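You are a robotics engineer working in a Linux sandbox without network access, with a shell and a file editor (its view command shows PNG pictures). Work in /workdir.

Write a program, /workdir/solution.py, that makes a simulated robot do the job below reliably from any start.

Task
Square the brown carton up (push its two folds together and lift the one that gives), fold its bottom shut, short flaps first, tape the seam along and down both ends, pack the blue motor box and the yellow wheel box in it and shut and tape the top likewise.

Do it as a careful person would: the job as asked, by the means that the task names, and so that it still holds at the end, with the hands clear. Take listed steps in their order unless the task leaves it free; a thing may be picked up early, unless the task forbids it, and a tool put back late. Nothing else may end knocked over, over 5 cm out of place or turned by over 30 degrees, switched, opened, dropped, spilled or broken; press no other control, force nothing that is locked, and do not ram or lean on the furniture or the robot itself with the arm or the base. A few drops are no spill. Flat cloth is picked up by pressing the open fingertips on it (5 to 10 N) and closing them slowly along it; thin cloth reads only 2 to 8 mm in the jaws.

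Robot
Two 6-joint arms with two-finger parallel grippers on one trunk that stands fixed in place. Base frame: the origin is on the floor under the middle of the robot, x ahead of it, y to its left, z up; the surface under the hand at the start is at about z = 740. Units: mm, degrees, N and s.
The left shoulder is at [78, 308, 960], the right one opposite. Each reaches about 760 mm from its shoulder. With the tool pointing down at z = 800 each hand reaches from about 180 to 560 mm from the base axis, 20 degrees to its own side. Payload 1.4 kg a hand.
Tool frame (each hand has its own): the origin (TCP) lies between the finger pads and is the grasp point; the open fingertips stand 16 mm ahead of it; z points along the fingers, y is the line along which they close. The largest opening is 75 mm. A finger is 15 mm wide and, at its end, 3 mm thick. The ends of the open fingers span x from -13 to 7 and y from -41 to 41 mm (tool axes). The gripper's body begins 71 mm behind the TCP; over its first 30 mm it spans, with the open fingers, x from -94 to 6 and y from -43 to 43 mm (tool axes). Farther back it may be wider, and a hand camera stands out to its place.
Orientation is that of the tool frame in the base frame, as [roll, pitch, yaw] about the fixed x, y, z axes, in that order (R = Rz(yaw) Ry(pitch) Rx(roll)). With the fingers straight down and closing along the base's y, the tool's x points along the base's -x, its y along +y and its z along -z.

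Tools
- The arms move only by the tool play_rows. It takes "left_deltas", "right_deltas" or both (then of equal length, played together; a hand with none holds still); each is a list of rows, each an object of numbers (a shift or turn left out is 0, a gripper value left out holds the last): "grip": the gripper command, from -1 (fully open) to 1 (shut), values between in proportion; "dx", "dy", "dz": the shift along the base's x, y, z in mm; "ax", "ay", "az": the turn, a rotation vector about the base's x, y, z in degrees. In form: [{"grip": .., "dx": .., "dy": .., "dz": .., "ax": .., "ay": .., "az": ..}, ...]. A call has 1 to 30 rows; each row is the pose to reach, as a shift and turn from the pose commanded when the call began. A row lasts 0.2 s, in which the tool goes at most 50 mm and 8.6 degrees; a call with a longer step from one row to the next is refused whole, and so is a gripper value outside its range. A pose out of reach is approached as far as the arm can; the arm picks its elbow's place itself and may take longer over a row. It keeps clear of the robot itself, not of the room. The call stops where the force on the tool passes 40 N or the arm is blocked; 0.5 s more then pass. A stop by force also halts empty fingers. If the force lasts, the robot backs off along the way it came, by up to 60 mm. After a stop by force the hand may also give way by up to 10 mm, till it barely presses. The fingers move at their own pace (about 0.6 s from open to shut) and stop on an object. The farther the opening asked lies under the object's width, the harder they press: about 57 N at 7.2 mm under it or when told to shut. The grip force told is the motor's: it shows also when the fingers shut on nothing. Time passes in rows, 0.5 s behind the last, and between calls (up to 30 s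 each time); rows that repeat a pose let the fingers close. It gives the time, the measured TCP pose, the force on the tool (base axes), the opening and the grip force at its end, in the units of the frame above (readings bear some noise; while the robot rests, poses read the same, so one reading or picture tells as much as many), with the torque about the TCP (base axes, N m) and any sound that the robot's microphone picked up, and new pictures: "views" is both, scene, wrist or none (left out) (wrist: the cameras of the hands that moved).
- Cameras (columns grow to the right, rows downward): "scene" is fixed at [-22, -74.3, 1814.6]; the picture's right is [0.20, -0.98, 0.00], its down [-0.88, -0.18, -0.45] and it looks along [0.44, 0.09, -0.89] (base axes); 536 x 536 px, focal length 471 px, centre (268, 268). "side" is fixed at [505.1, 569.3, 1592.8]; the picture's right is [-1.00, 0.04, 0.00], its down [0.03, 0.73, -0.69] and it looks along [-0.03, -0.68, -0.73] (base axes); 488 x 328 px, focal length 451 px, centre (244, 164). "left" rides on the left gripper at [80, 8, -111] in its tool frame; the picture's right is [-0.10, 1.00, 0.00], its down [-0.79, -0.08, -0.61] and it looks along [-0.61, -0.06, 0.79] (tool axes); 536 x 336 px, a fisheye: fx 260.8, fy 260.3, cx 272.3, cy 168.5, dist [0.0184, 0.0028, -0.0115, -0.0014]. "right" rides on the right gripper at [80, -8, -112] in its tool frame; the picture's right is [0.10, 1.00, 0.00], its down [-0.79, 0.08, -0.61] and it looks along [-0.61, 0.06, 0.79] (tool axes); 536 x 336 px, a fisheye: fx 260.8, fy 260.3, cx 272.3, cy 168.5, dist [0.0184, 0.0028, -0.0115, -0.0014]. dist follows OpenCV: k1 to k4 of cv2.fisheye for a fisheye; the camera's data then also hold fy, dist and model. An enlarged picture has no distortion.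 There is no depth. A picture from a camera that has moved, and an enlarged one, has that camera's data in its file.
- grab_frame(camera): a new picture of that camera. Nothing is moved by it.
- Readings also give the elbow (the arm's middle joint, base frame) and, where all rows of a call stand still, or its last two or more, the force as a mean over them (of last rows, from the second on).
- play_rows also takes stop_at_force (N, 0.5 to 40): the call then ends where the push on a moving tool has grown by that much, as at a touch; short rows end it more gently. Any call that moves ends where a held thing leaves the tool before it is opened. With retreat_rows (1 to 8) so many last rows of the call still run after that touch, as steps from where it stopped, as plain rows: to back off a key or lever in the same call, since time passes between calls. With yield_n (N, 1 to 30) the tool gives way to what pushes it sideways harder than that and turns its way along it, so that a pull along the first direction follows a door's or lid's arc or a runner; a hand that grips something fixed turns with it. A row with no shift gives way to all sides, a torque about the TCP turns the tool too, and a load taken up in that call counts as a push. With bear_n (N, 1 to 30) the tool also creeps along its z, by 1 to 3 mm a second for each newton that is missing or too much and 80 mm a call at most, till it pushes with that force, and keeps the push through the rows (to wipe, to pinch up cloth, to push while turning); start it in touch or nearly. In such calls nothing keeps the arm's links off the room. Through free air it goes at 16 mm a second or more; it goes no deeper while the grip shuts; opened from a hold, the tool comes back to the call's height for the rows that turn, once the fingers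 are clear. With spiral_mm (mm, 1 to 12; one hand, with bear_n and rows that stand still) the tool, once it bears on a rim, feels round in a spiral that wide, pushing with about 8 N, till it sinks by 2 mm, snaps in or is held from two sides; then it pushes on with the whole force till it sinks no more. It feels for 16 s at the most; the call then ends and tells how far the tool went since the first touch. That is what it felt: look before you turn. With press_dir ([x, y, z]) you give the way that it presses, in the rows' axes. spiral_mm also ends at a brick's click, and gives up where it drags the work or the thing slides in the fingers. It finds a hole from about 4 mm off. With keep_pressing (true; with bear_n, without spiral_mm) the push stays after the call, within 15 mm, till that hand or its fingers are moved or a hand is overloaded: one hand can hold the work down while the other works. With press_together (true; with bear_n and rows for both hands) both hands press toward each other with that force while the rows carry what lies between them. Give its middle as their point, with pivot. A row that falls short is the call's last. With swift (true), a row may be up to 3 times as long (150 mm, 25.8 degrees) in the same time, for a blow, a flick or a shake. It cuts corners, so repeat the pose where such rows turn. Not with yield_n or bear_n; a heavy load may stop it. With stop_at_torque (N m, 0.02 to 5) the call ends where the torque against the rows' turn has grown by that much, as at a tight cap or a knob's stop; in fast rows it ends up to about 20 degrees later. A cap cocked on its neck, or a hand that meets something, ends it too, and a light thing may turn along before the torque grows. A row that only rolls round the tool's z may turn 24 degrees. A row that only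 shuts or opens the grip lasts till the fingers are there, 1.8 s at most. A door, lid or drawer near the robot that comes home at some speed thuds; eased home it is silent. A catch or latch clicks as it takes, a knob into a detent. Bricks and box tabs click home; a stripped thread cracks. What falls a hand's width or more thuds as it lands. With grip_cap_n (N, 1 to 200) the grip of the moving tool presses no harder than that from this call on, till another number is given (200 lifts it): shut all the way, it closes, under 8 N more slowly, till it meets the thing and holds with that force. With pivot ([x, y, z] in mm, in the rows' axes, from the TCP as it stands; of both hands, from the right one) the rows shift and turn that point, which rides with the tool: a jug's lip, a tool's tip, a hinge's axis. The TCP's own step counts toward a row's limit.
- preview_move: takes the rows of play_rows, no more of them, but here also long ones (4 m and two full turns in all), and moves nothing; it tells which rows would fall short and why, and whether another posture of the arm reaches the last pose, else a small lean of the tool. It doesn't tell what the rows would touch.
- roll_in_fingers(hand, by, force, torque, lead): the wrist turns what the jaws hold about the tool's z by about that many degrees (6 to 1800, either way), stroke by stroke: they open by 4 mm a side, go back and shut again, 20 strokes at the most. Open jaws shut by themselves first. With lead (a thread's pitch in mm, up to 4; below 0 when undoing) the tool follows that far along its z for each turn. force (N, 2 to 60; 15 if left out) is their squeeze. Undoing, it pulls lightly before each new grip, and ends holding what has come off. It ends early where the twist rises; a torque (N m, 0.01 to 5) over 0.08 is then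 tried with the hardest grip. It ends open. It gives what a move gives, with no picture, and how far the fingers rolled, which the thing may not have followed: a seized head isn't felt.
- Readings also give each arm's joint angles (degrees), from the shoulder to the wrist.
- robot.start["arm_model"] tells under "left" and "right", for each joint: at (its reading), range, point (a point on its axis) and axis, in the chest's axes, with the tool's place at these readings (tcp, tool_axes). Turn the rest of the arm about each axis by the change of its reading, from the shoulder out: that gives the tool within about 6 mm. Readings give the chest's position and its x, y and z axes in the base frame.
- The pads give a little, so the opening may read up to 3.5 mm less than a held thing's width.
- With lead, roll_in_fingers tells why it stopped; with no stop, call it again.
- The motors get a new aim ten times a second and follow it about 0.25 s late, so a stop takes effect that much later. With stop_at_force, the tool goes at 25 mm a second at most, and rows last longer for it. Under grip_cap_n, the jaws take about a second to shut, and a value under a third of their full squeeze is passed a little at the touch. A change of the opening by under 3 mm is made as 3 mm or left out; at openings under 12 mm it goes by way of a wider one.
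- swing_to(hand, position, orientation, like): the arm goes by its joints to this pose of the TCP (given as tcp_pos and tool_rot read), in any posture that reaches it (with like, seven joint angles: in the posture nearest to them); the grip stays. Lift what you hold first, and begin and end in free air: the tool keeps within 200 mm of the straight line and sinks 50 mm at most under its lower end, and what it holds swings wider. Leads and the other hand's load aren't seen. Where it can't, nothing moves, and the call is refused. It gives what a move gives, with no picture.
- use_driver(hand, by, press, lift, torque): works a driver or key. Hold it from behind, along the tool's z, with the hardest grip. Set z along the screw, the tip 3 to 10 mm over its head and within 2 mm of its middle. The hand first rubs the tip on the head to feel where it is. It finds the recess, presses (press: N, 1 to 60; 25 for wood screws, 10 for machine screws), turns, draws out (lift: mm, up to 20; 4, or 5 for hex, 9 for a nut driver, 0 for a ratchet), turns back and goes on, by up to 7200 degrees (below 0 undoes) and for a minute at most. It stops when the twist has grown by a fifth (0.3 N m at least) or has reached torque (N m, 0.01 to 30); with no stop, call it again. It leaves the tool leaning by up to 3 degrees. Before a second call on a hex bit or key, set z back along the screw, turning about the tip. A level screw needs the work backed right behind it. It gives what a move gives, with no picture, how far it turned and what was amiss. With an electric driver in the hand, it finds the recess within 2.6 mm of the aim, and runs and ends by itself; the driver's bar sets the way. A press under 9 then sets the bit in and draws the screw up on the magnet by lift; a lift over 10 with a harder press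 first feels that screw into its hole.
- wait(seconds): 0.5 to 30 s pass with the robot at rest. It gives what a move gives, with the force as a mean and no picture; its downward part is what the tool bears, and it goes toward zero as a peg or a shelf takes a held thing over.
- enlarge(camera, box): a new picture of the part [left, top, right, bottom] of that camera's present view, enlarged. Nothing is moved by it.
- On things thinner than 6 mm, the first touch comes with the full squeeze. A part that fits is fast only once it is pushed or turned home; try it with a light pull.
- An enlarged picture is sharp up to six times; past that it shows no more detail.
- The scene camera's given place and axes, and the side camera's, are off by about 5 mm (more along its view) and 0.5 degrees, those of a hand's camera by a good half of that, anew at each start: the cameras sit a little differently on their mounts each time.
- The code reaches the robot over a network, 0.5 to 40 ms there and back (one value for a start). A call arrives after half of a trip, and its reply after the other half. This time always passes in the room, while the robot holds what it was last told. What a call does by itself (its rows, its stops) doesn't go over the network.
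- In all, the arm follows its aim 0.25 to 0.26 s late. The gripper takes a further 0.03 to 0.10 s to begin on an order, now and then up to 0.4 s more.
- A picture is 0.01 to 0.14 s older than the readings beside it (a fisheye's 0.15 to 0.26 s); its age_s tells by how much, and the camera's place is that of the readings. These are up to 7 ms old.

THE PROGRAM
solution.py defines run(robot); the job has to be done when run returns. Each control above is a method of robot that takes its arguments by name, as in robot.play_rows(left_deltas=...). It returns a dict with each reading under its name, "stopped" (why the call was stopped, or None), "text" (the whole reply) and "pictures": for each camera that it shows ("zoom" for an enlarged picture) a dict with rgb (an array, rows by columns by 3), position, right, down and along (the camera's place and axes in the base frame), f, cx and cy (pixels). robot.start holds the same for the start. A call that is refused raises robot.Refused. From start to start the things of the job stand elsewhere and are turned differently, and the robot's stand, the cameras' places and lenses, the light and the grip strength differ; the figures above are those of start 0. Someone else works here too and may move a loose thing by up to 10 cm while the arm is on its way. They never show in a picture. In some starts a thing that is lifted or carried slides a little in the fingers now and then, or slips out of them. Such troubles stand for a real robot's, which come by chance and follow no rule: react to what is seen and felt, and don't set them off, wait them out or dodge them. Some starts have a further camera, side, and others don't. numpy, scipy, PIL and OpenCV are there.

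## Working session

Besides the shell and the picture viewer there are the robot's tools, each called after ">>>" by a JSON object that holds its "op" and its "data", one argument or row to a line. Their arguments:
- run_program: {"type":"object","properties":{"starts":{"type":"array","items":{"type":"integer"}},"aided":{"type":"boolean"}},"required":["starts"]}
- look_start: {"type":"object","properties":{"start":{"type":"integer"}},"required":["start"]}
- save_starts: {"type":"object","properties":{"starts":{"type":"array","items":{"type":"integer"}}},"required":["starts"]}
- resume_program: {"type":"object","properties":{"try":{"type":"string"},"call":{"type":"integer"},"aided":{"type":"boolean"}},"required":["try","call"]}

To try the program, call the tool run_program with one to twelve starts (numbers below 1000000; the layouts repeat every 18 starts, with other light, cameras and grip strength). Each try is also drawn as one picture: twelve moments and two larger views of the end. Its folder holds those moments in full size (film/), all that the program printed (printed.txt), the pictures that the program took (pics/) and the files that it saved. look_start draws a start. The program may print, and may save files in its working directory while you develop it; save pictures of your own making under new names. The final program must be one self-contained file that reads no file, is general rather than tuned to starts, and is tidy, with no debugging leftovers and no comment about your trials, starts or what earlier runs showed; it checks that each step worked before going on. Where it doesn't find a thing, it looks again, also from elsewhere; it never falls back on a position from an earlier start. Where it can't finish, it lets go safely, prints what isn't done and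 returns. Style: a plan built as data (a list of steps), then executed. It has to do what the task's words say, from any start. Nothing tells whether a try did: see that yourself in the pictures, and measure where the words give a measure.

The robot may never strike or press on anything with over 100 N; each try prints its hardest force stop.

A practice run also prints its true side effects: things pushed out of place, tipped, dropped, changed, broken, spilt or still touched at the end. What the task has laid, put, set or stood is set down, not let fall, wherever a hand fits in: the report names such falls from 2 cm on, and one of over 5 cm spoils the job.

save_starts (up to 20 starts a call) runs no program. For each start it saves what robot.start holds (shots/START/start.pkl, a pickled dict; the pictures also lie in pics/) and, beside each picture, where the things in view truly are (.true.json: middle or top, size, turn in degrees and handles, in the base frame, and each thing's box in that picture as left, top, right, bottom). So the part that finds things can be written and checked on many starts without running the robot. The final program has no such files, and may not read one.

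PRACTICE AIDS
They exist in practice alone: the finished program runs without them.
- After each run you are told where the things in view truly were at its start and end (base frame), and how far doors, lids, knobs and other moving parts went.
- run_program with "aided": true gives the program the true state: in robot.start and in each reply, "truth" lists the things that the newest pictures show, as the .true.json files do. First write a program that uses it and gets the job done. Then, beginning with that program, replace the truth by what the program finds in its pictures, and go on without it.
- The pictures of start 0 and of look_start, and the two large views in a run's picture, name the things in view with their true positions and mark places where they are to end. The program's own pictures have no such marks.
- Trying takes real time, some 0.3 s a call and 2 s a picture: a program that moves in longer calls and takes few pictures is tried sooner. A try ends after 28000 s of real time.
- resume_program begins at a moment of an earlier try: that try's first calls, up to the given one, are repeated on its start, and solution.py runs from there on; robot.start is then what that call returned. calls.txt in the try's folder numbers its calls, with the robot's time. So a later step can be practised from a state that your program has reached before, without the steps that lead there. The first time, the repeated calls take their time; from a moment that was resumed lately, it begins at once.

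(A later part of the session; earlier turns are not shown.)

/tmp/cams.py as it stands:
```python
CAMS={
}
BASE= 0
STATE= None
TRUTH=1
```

```bash
cd /workdir; cat dev/dv2.py; cat dev/mk2.sh; ls runs/063_start14 runs/063_start14/pics | head -80; cat shots/0/*.true.json 2>/dev/null | head -60; ls shots/0 shots/0/pics
```

```text
import sys,pickle,json,glob,os,time
for _f in sorted(glob.glob('/workdir/src/*.py')): exec(compile(open(_f).read(),_f,'exec'))
from PIL import Image
_s=open('/workdir/dev/dv.py').read(); exec(_s[_s.index('from PIL'):])
exec(open('/workdir/dev/cam.py').read().replace('project(','proj('))
TRUTHS=json.load(open('/workdir/dev/truths.json'))
def truth(i): return TRUTHS[str(i%18)]
def layout(i):
    T=truth(i); ins=T['brown carton inside']; yaw=ins['yaw']%180
    for n,off in (('brown carton',0),('brown carton left wall',-35),('brown carton back wall',170),('brown carton right wall',205)):
        if n in T: c=vec(*T[n]['centre'][:2],0)+heading(yaw)*off; break
    B={7:(779,0,-90),9:(729,0,-90),17:(705,20,-90)}.get(i%18) or (*T['leaflet']['centre'][:2],T['leaflet']['yaw'])
    inward=heading(B[2]+90); board=Board(vec(B[0],B[1],0)-96*inward,B[2]+180); bench=Bench(board.at(0,-100)*FLAT,board.yaw,board)
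    g=T['red tape gun']; gun=Gun(vec(*g['centre'][:2],0),g['yaw'])
    boxes={k:Box(vec(*T[k]['centre'][:2],0),T[k]['yaw'],BOXES[k]) for k in BOXES}
    return bench,Sleeve(c,yaw,2),gun,boxes

np.set_printoptions(precision=1,suppress=True,linewidth=170)
def screens_of(r):
    S=[corners(TRUNK[0]._replace(half=TRUNK[0].half+12))]+[corners(s) for s in TRUNK[2:]]
    for h in SIDE:
        R=Rotation.from_euler('xyz',r[h+'_tool_rot'],degrees=True).as_matrix()
        S+=arm_parts(h,joints(h,np.array(r[h+'_tcp_pos']),R)[0],r[h+'_width'])
    return S
def shot(i,cam='scene'):
    s=start(i); return Picture(s['pictures'][cam],screens_of(s))
def outl(im,cam,parts,col=(0,255,0)):
    for p in parts: cv2.polylines(im,[cv2.convexHull((np.clip(project(cam,p),-5000,5000)*16).astype(np.int32))],True,col,1,cv2.LINE_AA,4)
    return im
def runpics(d):
    """[(call, path, camera, truth dict, readings)] for pictures of a dev run"""
    L=[json.loads(l) for l in open(d+'/truth.jsonl')]; L=[l for l in L if l[0]>L[0][0] or len(l[1])==1]
    F=[f for f in sorted(glob.glob(d+'/pics/*.png')) if not os.path.basename(f).startswith('000')]
    out=[]
    for l,f in zip(L,F):
        assert l[1][0] in f,(l[:2],f)
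        out.append((l[0],f,l[1][0],{t['name']:t for t in l[2]},{h+k:v for h in SIDE for k,v in zip(('_tcp_pos','_tool_rot','_width'),l[3][h])}))
    return out
def wristpic(f,i,width=75):
    cam=loadpic(f); h='left' if 'left' in f else 'right'; s=start(i); c0=s['pictures'][h]
    M=lambda c:np.column_stack([c['right'],c['down'],c['along']])
    R0=Rotation.from_euler('xyz',s[h+'_tool_rot'],degrees=True).as_matrix()
    R=M(cam)@M(c0).T@R0; tcp=cam['position']-R@(R0.T@(c0['position']-np.array(s[h+'_tcp_pos'])))
    return Picture(cam,arm_parts(h,joints(h,tcp,R)[0],width)),tcp,R
from scipy.optimize import least_squares
def camM(c): return np.column_stack([c['right'],c['down'],c['along']])
def movecam(c,x):
    M=turn(x[3:6])@camM(c); return {**c,'position':c['position']+x[:3],'right':M[:,0],'down':M[:,1],'along':M[:,2]}
def truecam(c,things):
    obs=[]
    for t in things:
        if 'box' not in t or 'size' not in t or 'centre' not in t or t.get('tilt') or 'carton' in t['name']: continue
        P=corners(block(vec(*t['centre']),t['yaw'],*t['size']))
        d=unit(P-c['position'])@c['along']
        if d.min()>0.25: obs.append((P,vec(*t['box']),t['name']))
    def res(x):
        cc=movecam(c,x); r=[]
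        for P,b,n in obs:
            px=project(cc,P)+0.5; r+=list(np.r_[px.min(0),px.max(0)]-b)
        return np.r_[r,x[:3]/20,x[3:]/5]
    if len(obs)<2: return None
    s=least_squares(res,np.zeros(6),loss='soft_l1'); cov=np.linalg.inv(s.jac.T@s.jac)*0.25
    return s.x,np.sqrt(np.diag(cov)),s.fun[:-6],[o[2] for o in obs]
#!/bin/bash
# mk2.sh EXP [RUN CALL]: solution.py = src/*.py + dev/head.py + dev/EXP.py ; env TRUTH=0 for real eyes
cd /workdir
python3 - <<Q > /tmp/cams.py
import pickle,json,glob,os
state=None; call=int('0$3'); cams={}
if '$2':
    d=glob.glob('runs/$2_*')[0]; i=int(d.split('start')[1])
    state=[e for e in json.load(open(d+'/state.json')) if e[0]==call][-1][1]
    for c in ('scene','side'):
        for f in sorted(glob.glob(d+f'/pics/*{c}.json'))[:1]+glob.glob(f'shots/{i}/pics/*{c}.json')[:1]:
            cams.setdefault(c,json.load(open(f)))
print('CAMS={')
for c,p in cams.items():
    print(repr(c),':dict(',','.join(f"{k}=np.array({p[k]})" for k in ('position','right','down','along')),f",f={p['f']},cx={p['cx']},cy={p['cy']},hw={(int(2*p['cy']),int(2*p['cx']))}),")
print('}')
print('BASE=',call); print('STATE=',state); print('TRUTH=${TRUTH:-1}')
Q
cat src/*.py /tmp/cams.py dev/head.py > solution.py
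if [ -f dev/$1.py ]; then cat dev/$1.py >> solution.py; else echo "def run(robot): Dev(robot).steps($1)" >> solution.py; fi
runs/063_start14:
calls.txt
film
film.png
keep.pkl
pics
printed.txt
solution.py
truth.jsonl

runs/063_start14/pics:
000_left.json
000_left.png
000_right.json
000_right.png
000_scene.json
000_scene.png
000_side.json
000_side.png
002_scene.json
002_scene.png
003_left.json
003_left.png
004_right.json
004_right.png
007_scene.json
007_scene.png
008_zoom.json
008_zoom.png
012_left.json
012_left.png
015_left.json
015_left.png
019_left.json
019_left.png
023_left.json
023_left.png
026_left.json
026_left.png
030_left.json
030_left.png
034_left.json
034_left.png
037_left.json
037_left.png
041_left.json
041_left.png
045_left.json
045_left.png
048_left.json
048_left.png
052_left.json
052_left.png
056_left.json
056_left.png
060_left.json
060_left.png
065_right.json
065_right.png
069_right.json
069_right.png
073_right.json
073_right.png
076_right.json
076_right.png
080_right.json
080_right.png
084_right.json
084_right.png
087_right.json
087_right.png
091_right.json
091_right.png
095_right.json
095_right.png
099_right.json
099_right.png
102_right.json
102_right.png
106_right.json
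shots/0:
pics
start.pkl

shots/0/pics:
000_left.json
000_left.png
000_left.true.json
000_right.json
000_right.png
000_right.true.json
000_scene.json
000_scene.png
000_scene.true.json
000_side.json
000_side.png
000_side.true.json
```

```bash
cd /workdir; cat src/60_strokes* src/65_places*
```

```text
# ------------------------------------------------------------------------------------------ strokes
# Each function plans one manipulation for the things as they stand, and moves nothing.

def leaning(hand, at, z):
    """A tool orientation with the camera turned towards the arm's mount, or down."""
    return axes(z, unit((MOUNT[hand] - at) * FLAT) - 0.8 * UP)


def outward(hand, at):
    return unit((at - MOUNT[hand]) * FLAT)


def total(strokes):
    return sum(stroke.cost for stroke in strokes.values())


def between(start, goal):
    """The poses of a thing on its way over the table."""
    count = 2 + int(max(abs(goal.yaw - start.yaw) / 15, size(goal.centre - start.centre) / 60))
    return [start._replace(centre=start.centre * (1 - u) + goal.centre * u, yaw=start.yaw * (1 - u) + goal.yaw * u)
            for u in np.linspace(0, 1, count)]


def grasp_stroke(room, box, grip):
    """The open jaws come down over a box, and rise with it. Played backwards it sets the box down."""
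    tcp, R = grip.pose(box)
    return aim(grip.hand, [Station(tcp - R[:, 2] * back + UP * rise, R, width=WIDEST, solids=box.bulk())
                           for back, rise in ((45, 40), (30, 8), (0, 0), (0, 15), (0, 75))], room, 0 * UP)


def pack_stroke(room, carton, box, grip, first):
    """Sets a box down beside the carton's middle line; the first one is then pushed to the wall."""
    opening = box.lengths[1] + 10
    moves = [(12 if first else -14, rise, opening) for rise in (205, 150, 100, 50, 10, -2)]
    if first:
        moves += [(12, 36, opening), (-26, 36, 0), (-26, 10, 0), (28, 10, 0), (15, 40, 0)]
    moves += [(0 if first else -14, rise, moves[-1][2]) for rise in (100, 185)]
    strokes = []
    for flip in (0, 180):
        tcp, R = grip.pose(Box(carton.centre + 14 * carton.along, carton.yaw + flip, box.lengths))
        strokes.append(aim(grip.hand, [
            Station(tcp + carton.across * side + UP * (2 * CARD + rise), R, width=width, solids=carton.shaft(),
                    loose=np.interp(rise, (50, 205), (0, 1))) for side, rise, width in moves],
            room, 0 * UP, lean=(28, 28, 0), drift=0, rounds=4))
    return min(strokes, key=lambda stroke: stroke.cost)


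def press_stroke(room, hand, poses, spot, rounds):
    """Shut finger tips press on a spot of the flat carton and take it along through its poses."""
    points = [pose.at(*spot, np.interp(spot[0], (-50, 120), (14, 8))) for pose in poses]
    moves = [(points[0] + 50 * UP, 0 * UP), (points[0] + 12 * UP, 0 * UP), (points[0], -6 * UP)] \
        + [(point, 3 * unit(point - last) - 6 * UP) for last, point in zip(points, points[1:])] \
        + [(points[-1] + 50 * UP, 0 * UP)]
    return aim(hand, [Station(at, leaning(hand, at, -UP), push) for at, push in moves], room, vec(2, 0, 16),
               lean=(14, 14, 110), rounds=rounds)


def slide_strokes(room, flat, goal):
    """Two hands, well apart, shift and turn the flat carton; where only one reaches it, that one shifts it."""
    spots = [(along, across) for along in (-115, -50, 20, 85) for across in (-100, -35, 35, 100)]

    def options(poses):
        return {hand: [(press_stroke(room, hand, poses, spot, 3), vec(*spot)) for spot in spots
                       if max(radius(hand, pose.at(*spot)) for pose in poses) < 600] for hand in SIDE}

    poses = between(flat, goal)
    found = options(poses)
    pairs = sorted(((left.cost + right.cost + 0.01 * over(220, size(a - b)), k, j)
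                    for k, (left, a) in enumerate(found['left']) for j, (right, b) in enumerate(found['right'])
                    if size(a - b) > 140))
    for _, k, j in pairs[:6]:
        strokes = {hand: press_stroke(room, hand, poses, found[hand][i][1], 8) for hand, i in zip(SIDE, (k, j))}
        if min(stroke.margin for stroke in strokes.values()) > 2 and apart(strokes) > 15:
            return strokes
    poses = between(flat, flat._replace(centre=goal.centre))
    singles = [(stroke.cost + 0.002 * dot(spot, spot), hand, spot) for hand, found in options(poses).items()
               for stroke, spot in found]
    if not singles:
        raise Trouble('the flat carton is out of reach')
    _, hand, spot = min(singles, key=lambda single: single[0])
    return {hand: press_stroke(room, hand, poses, spot, 8)}


def anvil_stroke(room, flat, force=22):
    """The shut left fingers stand on the table and stop the left fold."""
    R = axes(mix(-UP, -flat.along, 35), -flat.across)
    moves = [(25, 60, 0, 0), (16, 22, 0, 0), (14, 3, 0, 10), (14, 3, 0.4 * force, 12), (14, 3, 0.75 * force, 14),
             (14, 3, 0.75 * force, 14), (14, 3, 0.75 * force, 14), (14, 3, 2, 8), (35, 12, 0, 0), (100, 70, 0, 0)]
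    return aim('left', [Station(flat.at(HALF_LONG + gap, 0, rise), R, -push * flat.along - down * UP)
                        for gap, rise, push, down in moves], room, vec(2, 0, 14), lean=(0, 45, 20), drift=0, rounds=6)


PAD_EDGE = vec(2, -WIDEST / 2, 16)
# Angle of the short walls, how far the finger is inside the arc of the fold, force along the arc.
RAISING = [(32, 0, 4), (48, 0, 3), (64, 3, 2.5), (78, 8, 2), (90, 15, 2), (102, 22, 2), (113, 28, 1.5), (124, 30, 1.5),
           (134, 30, 2)]


def raise_stroke(room, flat, force=22):
    """The edge of the right hand's outer pad pushes the right fold, lifts it and carries it over."""
    R = axes(mix(-UP, flat.along, 22), -flat.across)
    fold = flat.corner(-1, 1) * FLAT + TABLE * UP
    stations = [Station(fold - gap * flat.along + rise * UP, R, push * flat.along - down * UP, WIDEST)
                for gap, rise, push, down in ((25, 60, 0, 0), (14, 20, 0, 0), (14, 0, 0, 5), (14, 11, 0, 0),
                                              (0, 16, force / 2, 0), (0, 23, force, 0), (-1, 42, force, force / 14),
                                              (-8, 76, force, force / 6))]
    for angle, inside, push in RAISING:
        at = flat._replace(angle=angle).corner(-1, 1) - inside * UP
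        stations.append(Station(at, R, push * flat.along, WIDEST))
    stations += [Station(flat._replace(angle=angle).corner(-1, 1) + rise * UP - gap * flat.along, R, width=WIDEST)
                 for angle, gap, rise in ((110, 5, -20), (92, 15, 0), (90, 30, 40))]
    return aim('right', stations, room, PAD_EDGE, lean=(0, 30, 12), drift=1, rounds=6)


def couple_strokes(room, carton, yaw):
    """Two finger tips push on opposite walls, off their middles, and so turn the carton."""
    way = np.sign(yaw - carton.yaw)
    steps = np.linspace(carton.yaw, yaw, 2 + int(abs(yaw - carton.yaw) / 12))

    def station(hand, long_wall, angle, gap=0, rise=0):
        now, side = carton._replace(yaw=angle), SIDE[hand]
        if long_wall:
            inward = -side * way * now.across
            at = side * 92 * now.along - inward * (HALF_WIDE + CARD + 3 + gap)
        else:
            inward = -side * now.along
            at = -side * way * 60 * now.across - inward * (HALF_LONG + CARD + 3 + gap)
        at = carton.centre + at + UP * (carton.rim - 25 + rise)
        return Station(at, leaning(hand, at, inward + 0.7 * outward(hand, at) - UP), 0.5 * inward, 0, now.solids())

    moves = [(steps[0], 45, 30), (steps[0], 20)] + [(angle,) for angle in steps] + [(yaw, 20), (yaw, 45, 30)]
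    return min(({hand: aim(hand, [station(hand, long_wall, *move) for move in moves], room, lean=(50, 50, 110))
                 for hand in SIDE} for long_wall in (False, True)), key=total)


def pin_path(pin, yaw, top, goal, goal_yaw, force):
    """Close in on a pin, lift it to the height top, carry it over to the goal and let go."""
    return [(pin + 40 * UP, yaw, 45, 0), (pin, yaw, 18, 0), (pin, yaw, 0, 0), (pin, yaw, 0, force),
            (pin + 40 * UP, yaw, 0, force), (pin * FLAT + top * UP, yaw, 0, force),
            (goal * FLAT + top * UP, goal_yaw, 0, force), (goal, goal_yaw, 0, force), (goal, goal_yaw, 0, 0),
            (goal, goal_yaw, 20, 0), (goal + 30 * UP, goal_yaw, 50, 0)]


def swing_strokes(room, pins):
    """Two finger tips hold the carton by its end walls like an axle. Pins are (point, yaw, gap, force)."""
    strokes = {}
    for hand, side in SIDE.items():
        stations = []
        for at, yaw, gap, force in pins:
            inward = -side * heading(yaw)
            stations.append(Station(at - inward * (HALF_LONG + CARD + 2 + gap),
                                    axes(inward, -heading(yaw - 90)), force * inward))
        strokes[hand] = aim(hand, stations, room, lean=(14, 14, 120), rounds=14)
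    return strokes


# Angle of the flap, distance from the hinge, gap, force, tilt of the tool.
SHORT_FOLD = [(0, 125, 25, 0, 25), (0, 68, 14, 0, 25), (0, 68, 0, 0, 25), (15, 68, 0, 2.5, 25), (30, 68, 0, 2.5, 25),
              (45, 66, 0, 2.5, 25), (60, 62, 0, 2.5, 25), (75, 58, 0, 3, 25), (90, 52, 0, 3, 25),
              (107, 48, 0, 4, 20), (125, 48, 0, 5, 10), (140, 48, 0, 6, 5), (152, 48, 0, 6, 0)]
SHORT_LEAVE = [(107, 48, 0, 0, 20), (70, 55, 0, 0, 25), (25, 115, 0, 0, 25)]


def short_strokes(room, carton):
    """The edge of one pad folds each short flap in, and on past level so that it stays there.
    At the top the boxes lie under the left one, which therefore stops sooner."""
    strokes = {}
    for hand, side in SIDE.items():
        hinge, inward = carton.hinge('short', side)
        stations = []
        for k, (angle, reach, gap, force, tilt) in enumerate(SHORT_FOLD + SHORT_LEAVE):
            if carton.end == 'top' and hand == 'left' and angle > 115:
                angle, force, tilt = 115, 5, 15
            normal = mix(UP, inward, angle + 90)
            at = hinge + reach * mix(UP, inward, angle) - (CARD + gap) * normal - 18 * carton.across
            pitch = np.interp(at[2] - carton.rim, (0, 70), (0, 15))
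            R = axes(mix(mix(-UP, inward, tilt), carton.across, pitch), -carton.across)
            shape = carton._replace(short=angle if k < len(SHORT_FOLD) else max(angle, 85))
            stations.append(Station(at, R, force * normal, 40, shape.solids()))
        strokes[hand] = aim(hand, stations, room, vec(0, 20 * side, 16), lean=(14, 25, 25))
    return strokes


LONG_FOLD = [(0, 70, 55, 0), (0, 64, 20, 0), (0, 64, 0, 0), (8, 65, 0, 4), (20, 67, 0, 4.5), (33, 68, 0, 4.5),
             (46, 66, 0, 4.5), (60, 63, 0, 4.5), (75, 60, 0, 4.5), (91, 55, 0, 6), (91, 55, 0, 15)]
LONG_LEAVE = [(60, 60, 0, 0), (35, 80, 0, 0), (10, 100, 30, 0)]


def long_stroke(room, carton, hand, shift=0):
    """Shut finger tips fold a long flap in, and keep to their own side of the seam."""
    between = block(carton.centre + UP * (carton.rim + 330), carton.yaw, 500, 10, 500)
    hinge, inward = carton.hinge('long', SIDE[hand])
    stations = []
    for k, (angle, reach, gap, force) in enumerate(LONG_FOLD + LONG_LEAVE):
        normal = mix(UP, inward, angle + 90)
        at = hinge + reach * mix(UP, inward, angle) - (CARD + 3 + gap) * normal + shift * carton.along
        shape = carton._replace(short=90, long=angle if k < len(LONG_FOLD) else max(angle, 53))
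        stations.append(Station(at, leaning(hand, at, inward + 0.5 * outward(hand, at) - UP), force * normal, 0,
                                shape.solids() + [between]))
    return aim(hand, stations, room, lean=(35, 35, 110))


def hold_stroke(room, carton):
    """One left finger keeps its short flap down near the hinge, while the other one braces the carton
    against the push of the right hand."""
    hinge, inward = carton.hinge('short', 1)
    at = hinge + 26 * inward + (HALF_WIDE + CARD) * carton.across + UP * CARD
    moves = [(110, 70, 18, 0, 0), (35, 20, 18, 0, 0), (18, 0, 15, 0, 0), (-2, 0, 15, 8, 0)] \
        + [(-2, 0, min(gap, 15), 8, force * cos(angle)) for angle, _, gap, force in LONG_FOLD[1:]]
    return aim('left', [Station(at + UP * rise - inward * back + carton.across * gap, axes(mix(-UP, inward, 45), -UP),
                                -down * UP - brace * carton.across, 50) for rise, back, gap, down, brace in moves],
               room, vec(7, 25, 16), lean=(0, 15, 0), drift=0, rounds=4)


def steady_strokes(room, carton):
    """The left hand holds the long flaps down for taping: first with a finger on each flap, then,
    once the tape holds the far half, with shut fingers beside the seam."""
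    def stations(moves, across, swing, pitch, width):
        R = axes(mix(-UP, -mix(carton.along, carton.across, swing), pitch), -UP)
        return [Station(carton.lid + s * carton.along + across * carton.across + rise * UP, R, -force * UP, width)
                for s, rise, force in moves]

    point = vec(7, 0, 16)
    return (aim('left', stations([(30, 90, 0), (30, 40, 2), (30, 0, 5), (30, 0, 18), (30, 0, 3), (35, 25, 0)],
                                 0, 0, 55, WIDEST), room, point, lean=(0, 8, 0), drift=0, rounds=4),
            aim('left', stations([(30, 25, 0), (10, 0, 2), (10, 0, 18), (10, 0, 0), (20, 60, 0)],
                                 68, 45, 65, 0), room, point, lean=(12, 12, 15), drift=0, rounds=5))


# The roller's way: place along the seam, height over the lid, direction of the surface (0 far wall,
# 90 lid, 180 near wall), force, attitude of the gun, pull, distance of the roller's axle.
TAPE_FAR = [(-160, -30, 0, 0, 355, 0, 12), (-144, -60, 0, 0, 356, 0, 12), (-124, -60, 0, 0, 356, 0, 12),
            (-124, -60, 0, 5, 356, 0, 12), (-124, -8, 0, 5, 356, 1, 12)] \
    + [(-116, -8, k, 5 + k / 45, 356 - k / 15, 1, 20) for k in range(15, 91, 15)] \
    + [(-70, 0, 90, 7, 347, 1, 12), (-25, 0, 90, 7, 345, 1, 12)]
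TAPE_NEAR = [(40, 0, 90, 7, 332, 1, 12), (105, 0, 90, 7, 320, 1, 12), (116, 0, 90, 4, 318, 1, 12),
             (138, 0, 90, 4, 316, 1, 12), (124, -16, 180, 0, 315, 1, 12), (124, -16, 180, 5, 315, 1, 12),
             (124, -62, 180, 5, 314, 1, 12)]
TAPE_CUT = [(124, -62, 180, 5, 326, 0, 12), (124, -62, 180, 5, 336, 0, 12), (124, -62, 180, 0, 336, 0, 12),
            (150, -50, 180, 0, 332, 0, 12), (160, 20, 180, 0, 330, 0, 12)]


def tape_stroke(room, carton):
    """The gun rolls the tape up the far wall, along the seam and down the near wall, and tilts to cut."""
    along, axle = carton.along, -carton.across
    stations = []
    for s, z, surface, force, attitude, pull, radius in TAPE_FAR + TAPE_NEAR + TAPE_CUT:
        normal, head = mix(-along, UP, surface), mix(-UP, along, attitude)
        R = np.column_stack([head, np.cross(axle, head), axle]) @ GUN_TOOL
        stations.append(Station(carton.lid + s * along + z * UP + radius * normal, R,
                                pull * mix(UP, along, surface) - force * normal, GUN_WIDTH))
    return aim('right', stations, room, in_hand(ROLLER), load=GUN_LOAD, weight=(in_hand(GUN_MASS), GUN_WEIGHT))


def gun_stroke(room, gun, held):
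    """The right hand comes down on the gun's handle, or rises from it with the gun."""
    R = turn(UP * gun.yaw) @ GUN_TOOL
    return aim('right', [Station(gun.place(GUN_GRIP) + UP * rise, R, width=45) for rise in (70, 12, 0)], room, 0 * UP,
               weight=(in_hand(GUN_MASS), GUN_WEIGHT) if held else None)


def drag_stroke(room, gun, goal):
    """The right hand takes the lying gun by the boss of its roll and drags it to another place."""
    path = between(gun, goal)
    moves = [(gun, 70, 50), (gun, 18, 50), (gun, -4, 50)] + [(pose, 1, 27) for pose in path] + [(goal, 70, 50)]
    midway = path[len(path) // 2]
    facing = bearing(MOUNT['right'] - midway.place(HUB)) - midway.yaw
    return aim('right', [Station(pose.place(HUB) * FLAT + UP * (BOSS + rise), axes(-UP, heading(facing + pose.yaw)),
                                 width=width) for pose, rise, width in moves],
               room, 0 * UP, lean=(0, 0, 110), drift=0, rounds=6)


# ------------------------------------------------------------------------------------------- places
# Where the work is done, chosen so that both arms reach it and have room.

def radius(hand, at):
    return size((at - MOUNT[hand]) * FLAT)


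def over(value, limit):
    return np.maximum(value - limit, 0) ** 2


def lattice(centre, reach, step):
    offsets = np.arange(-reach, reach + 1, step)
    return centre * FLAT + np.array([(x, y, 0) for x in offsets for y in offsets])


def outline(solids):
    """Points all over the floor plan of some blocks."""
    spread = np.array([(x, y, 0) for x in np.linspace(-1, 1, 7) for y in np.linspace(-1, 1, 5)])
    return np.vstack([centre + (spread * half) @ R.T for centre, R, half in solids])


def elbow_room(sleeve):
    """The patch of table that squaring the carton up takes."""
    return block(sleeve.at(-HALF_WIDE), sleeve.yaw, 2 * (HALF_LONG + HALF_WIDE + 65), sleeve.BREADTH + 40, 300)


def in_the_way(thing, solids):
    return distance(outline(thing.bulk()), solids).min() < 0


def square_yaw(at):
    """The yaw at which the two ends of the carton are equally well within reach."""
    return bearing(outward('left', at) + outward('right', at)) + 88


def work_place(room, bench):
    """The centre at which the carton is to stand, and its yaw for taping."""
    spots = lattice(vec(480, -70, 0), 150, 15)
    rough = 0.06 * over(135, bench.inset(spots)) + 0.006 * over(radius('left', spots), 490) \
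        + 0.006 * over(radius('right', spots), 480) + 0.05 * over(455, spots[:, 0]) + 0.002 * over(bench.inset(spots), 200)
    options = []
    for k in np.argsort(rough)[:24]:
        for skew in (-18, -10, -3, 4):
            yaw = bearing(MOUNT['left'] - spots[k]) + skew
            strokes = [tape_stroke(room, Carton(spots[k], yaw, end)) for end in RIM]
            options.append((rough[k] + sum(stroke.cost for stroke in strokes) + 0.08 * (skew - 2) ** 2, k, yaw))
    _, k, yaw = min(options)
    return spots[k], yaw


def opening_place(room, bench, work, flat, boxes):
    """Where the flat carton is to lie while it is squared up and lifted."""
    options = []
    for centre in lattice(work + vec(0, 45, 0), 105, 15):
        for skew in (-8, -4, 0, 4):
            sleeve = flat._replace(centre=centre, yaw=square_yaw(centre) + skew)
            left, right = sleeve.corner(1, 0), sleeve.corner(-1, 1)
            cost = 0.1 * skew ** 2 + 0.0006 * size(centre - work) ** 2 + 0.0002 * size(centre - flat.centre) ** 2 \
                + 0.05 * over(60, bench.inset(left)) + 0.05 * over(105, bench.inset(centre)) \
                + 0.01 * over(radius('left', left), 590) + 0.02 * over(330, radius('right', right)) \
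                + 0.02 * over(400, centre[0]) + 0.1 * over(30, distance(outline(sleeve.bulk()), room).min()) \
                + 0.02 * over(110, distance(right + 40 * UP, room)) \
                + 25 * sum(in_the_way(box, [elbow_room(sleeve)]) for box in boxes)
            options.append((cost, len(options), sleeve))
    return min((cost + anvil_stroke(room, sleeve).cost + raise_stroke(room, sleeve).cost, k, sleeve)
               for cost, k, sleeve in sorted(options)[:24:3])[2]


def gun_place(room, bench, work, gun):
    """A place near the gun's own at which it lies so that the right hand can pick it up for taping."""
    options = []
    for hub in lattice(gun.place(HUB), 160, 40):
        for skew in (65, 80, 95, 110):
            yaw = bearing(hub - MOUNT['right']) + skew
            goal = Gun(hub - turn(UP * yaw) @ HUB, yaw)
            way = outline([solid for pose in between(gun, goal) for solid in pose.bulk()])
            cost = 0.0004 * size(hub - gun.place(HUB) * FLAT) ** 2 + 0.002 * (yaw - gun.yaw) ** 2 \
                + 0.05 * over(90, bench.margin(hub)) + 0.1 * over(25, distance(way, room).min()) \
                + 0.02 * over(240, size((outline(goal.bulk()) - work) * FLAT).min()) \
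                + 0.01 * over(290, radius('right', goal.place(GUN_GRIP))) + 0.01 * over(radius('right', hub), 430)
            options.append((cost, len(options), goal))
    options = [(cost + gun_stroke(room, goal, False).cost, k, goal) for cost, k, goal in sorted(options)[:60]]
    return min((cost + drag_stroke(room, gun, goal).cost, k, goal) for cost, k, goal in sorted(options)[:8])[2]


def packing_grips(room, carton, box, first):
    """The holds with which a box can be lowered into the carton, each with its stroke."""
    grips = [Grip(hand, 0, pitch, offset) for hand in SIDE if radius(hand, carton.centre) < 570
             for pitch in (0, -8, 8, 16) for offset in (0, -14, 14)]
    options = [(grip, pack_stroke(room, carton, box, grip, first)) for grip in grips]
    return [(grip, stroke) for grip, stroke in options if stroke.margin > -3]


def best_packing(room, box, options):
    """The best of these holds for the box as it lies: its cost, the hold, and its two strokes."""
    plans = [(grip, grasp_stroke(room, box, grip), pack) for held, pack in options
             for grip in (held, held._replace(flip=180))]
    return min(((grip.cost + grasp.cost + pack.cost, grip, grasp, pack) for grip, grasp, pack in plans
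                if grasp.margin > 4), key=lambda plan: plan[0], default=None)


def best_hop(room, bench, box, needed, packers):
    """The hold and the place for moving a box off the needed patches and within reach of a hand that can
    pack it, or at least nearer to that."""
    spots = lattice(vec(350, -100, 0), 750, 25)
    spots = spots[(bench.margin(spots) > 55) & (size(spots - box.centre) > 50)
                  & (distance(spots + UP * (TABLE + 5), room) > 65)]
    low = spots + UP * (TABLE + 25)
    rough = np.min([0.01 * over(radius(hand, spots), 430) + 0.02 * over(260, radius(hand, spots)) for hand in packers], 0) \
        + 150 * (distance(low, needed) < 55) + 0.02 * over(90, np.maximum(distance(low, needed), 55)) \
        + 0.02 * over(100, distance(low, room)) + 0.02 * over(170, distance(low, TRUNK)) \
        + 0.02 * over(80, bench.margin(spots)) + 0.01 * size(spots - box.centre)
    plans = []
    for hand in SIDE:
        grips = [Grip(hand, flip, pitch, 0, *skew) for flip in (0, 180) for pitch in range(-54, 55, 9)
                 for skew in ((0, 0), (14, 0), (-14, 0), (0, 14), (0, -14))]
        grasps = [(grip, grasp_stroke(room, box, grip)) for grip in grips]
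        grasps = sorted((pair for pair in grasps if pair[1].margin > 4), key=lambda pair: pair[0].cost + pair[1].cost)
        for grip, grasp in grasps[:3]:
            reach = 450 + 4 * abs(grip.pitch)
            for k in np.argsort(rough + 0.1 * over(radius(hand, spots), reach))[:24:2]:
                for skew in range(0, 360, 30):
                    goal = box._replace(centre=spots[k], yaw=bearing(spots[k] - MOUNT[hand]) + skew)
                    lay = grasp_stroke(room, goal, grip)
                    if lay.margin > 4:
                        awkward = 30 * sin(skew) ** 2
                        plans.append((rough[k] + grip.cost + grasp.cost + lay.cost + awkward, grip, goal))
    return min(plans, key=lambda plan: plan[0], default=None)
```

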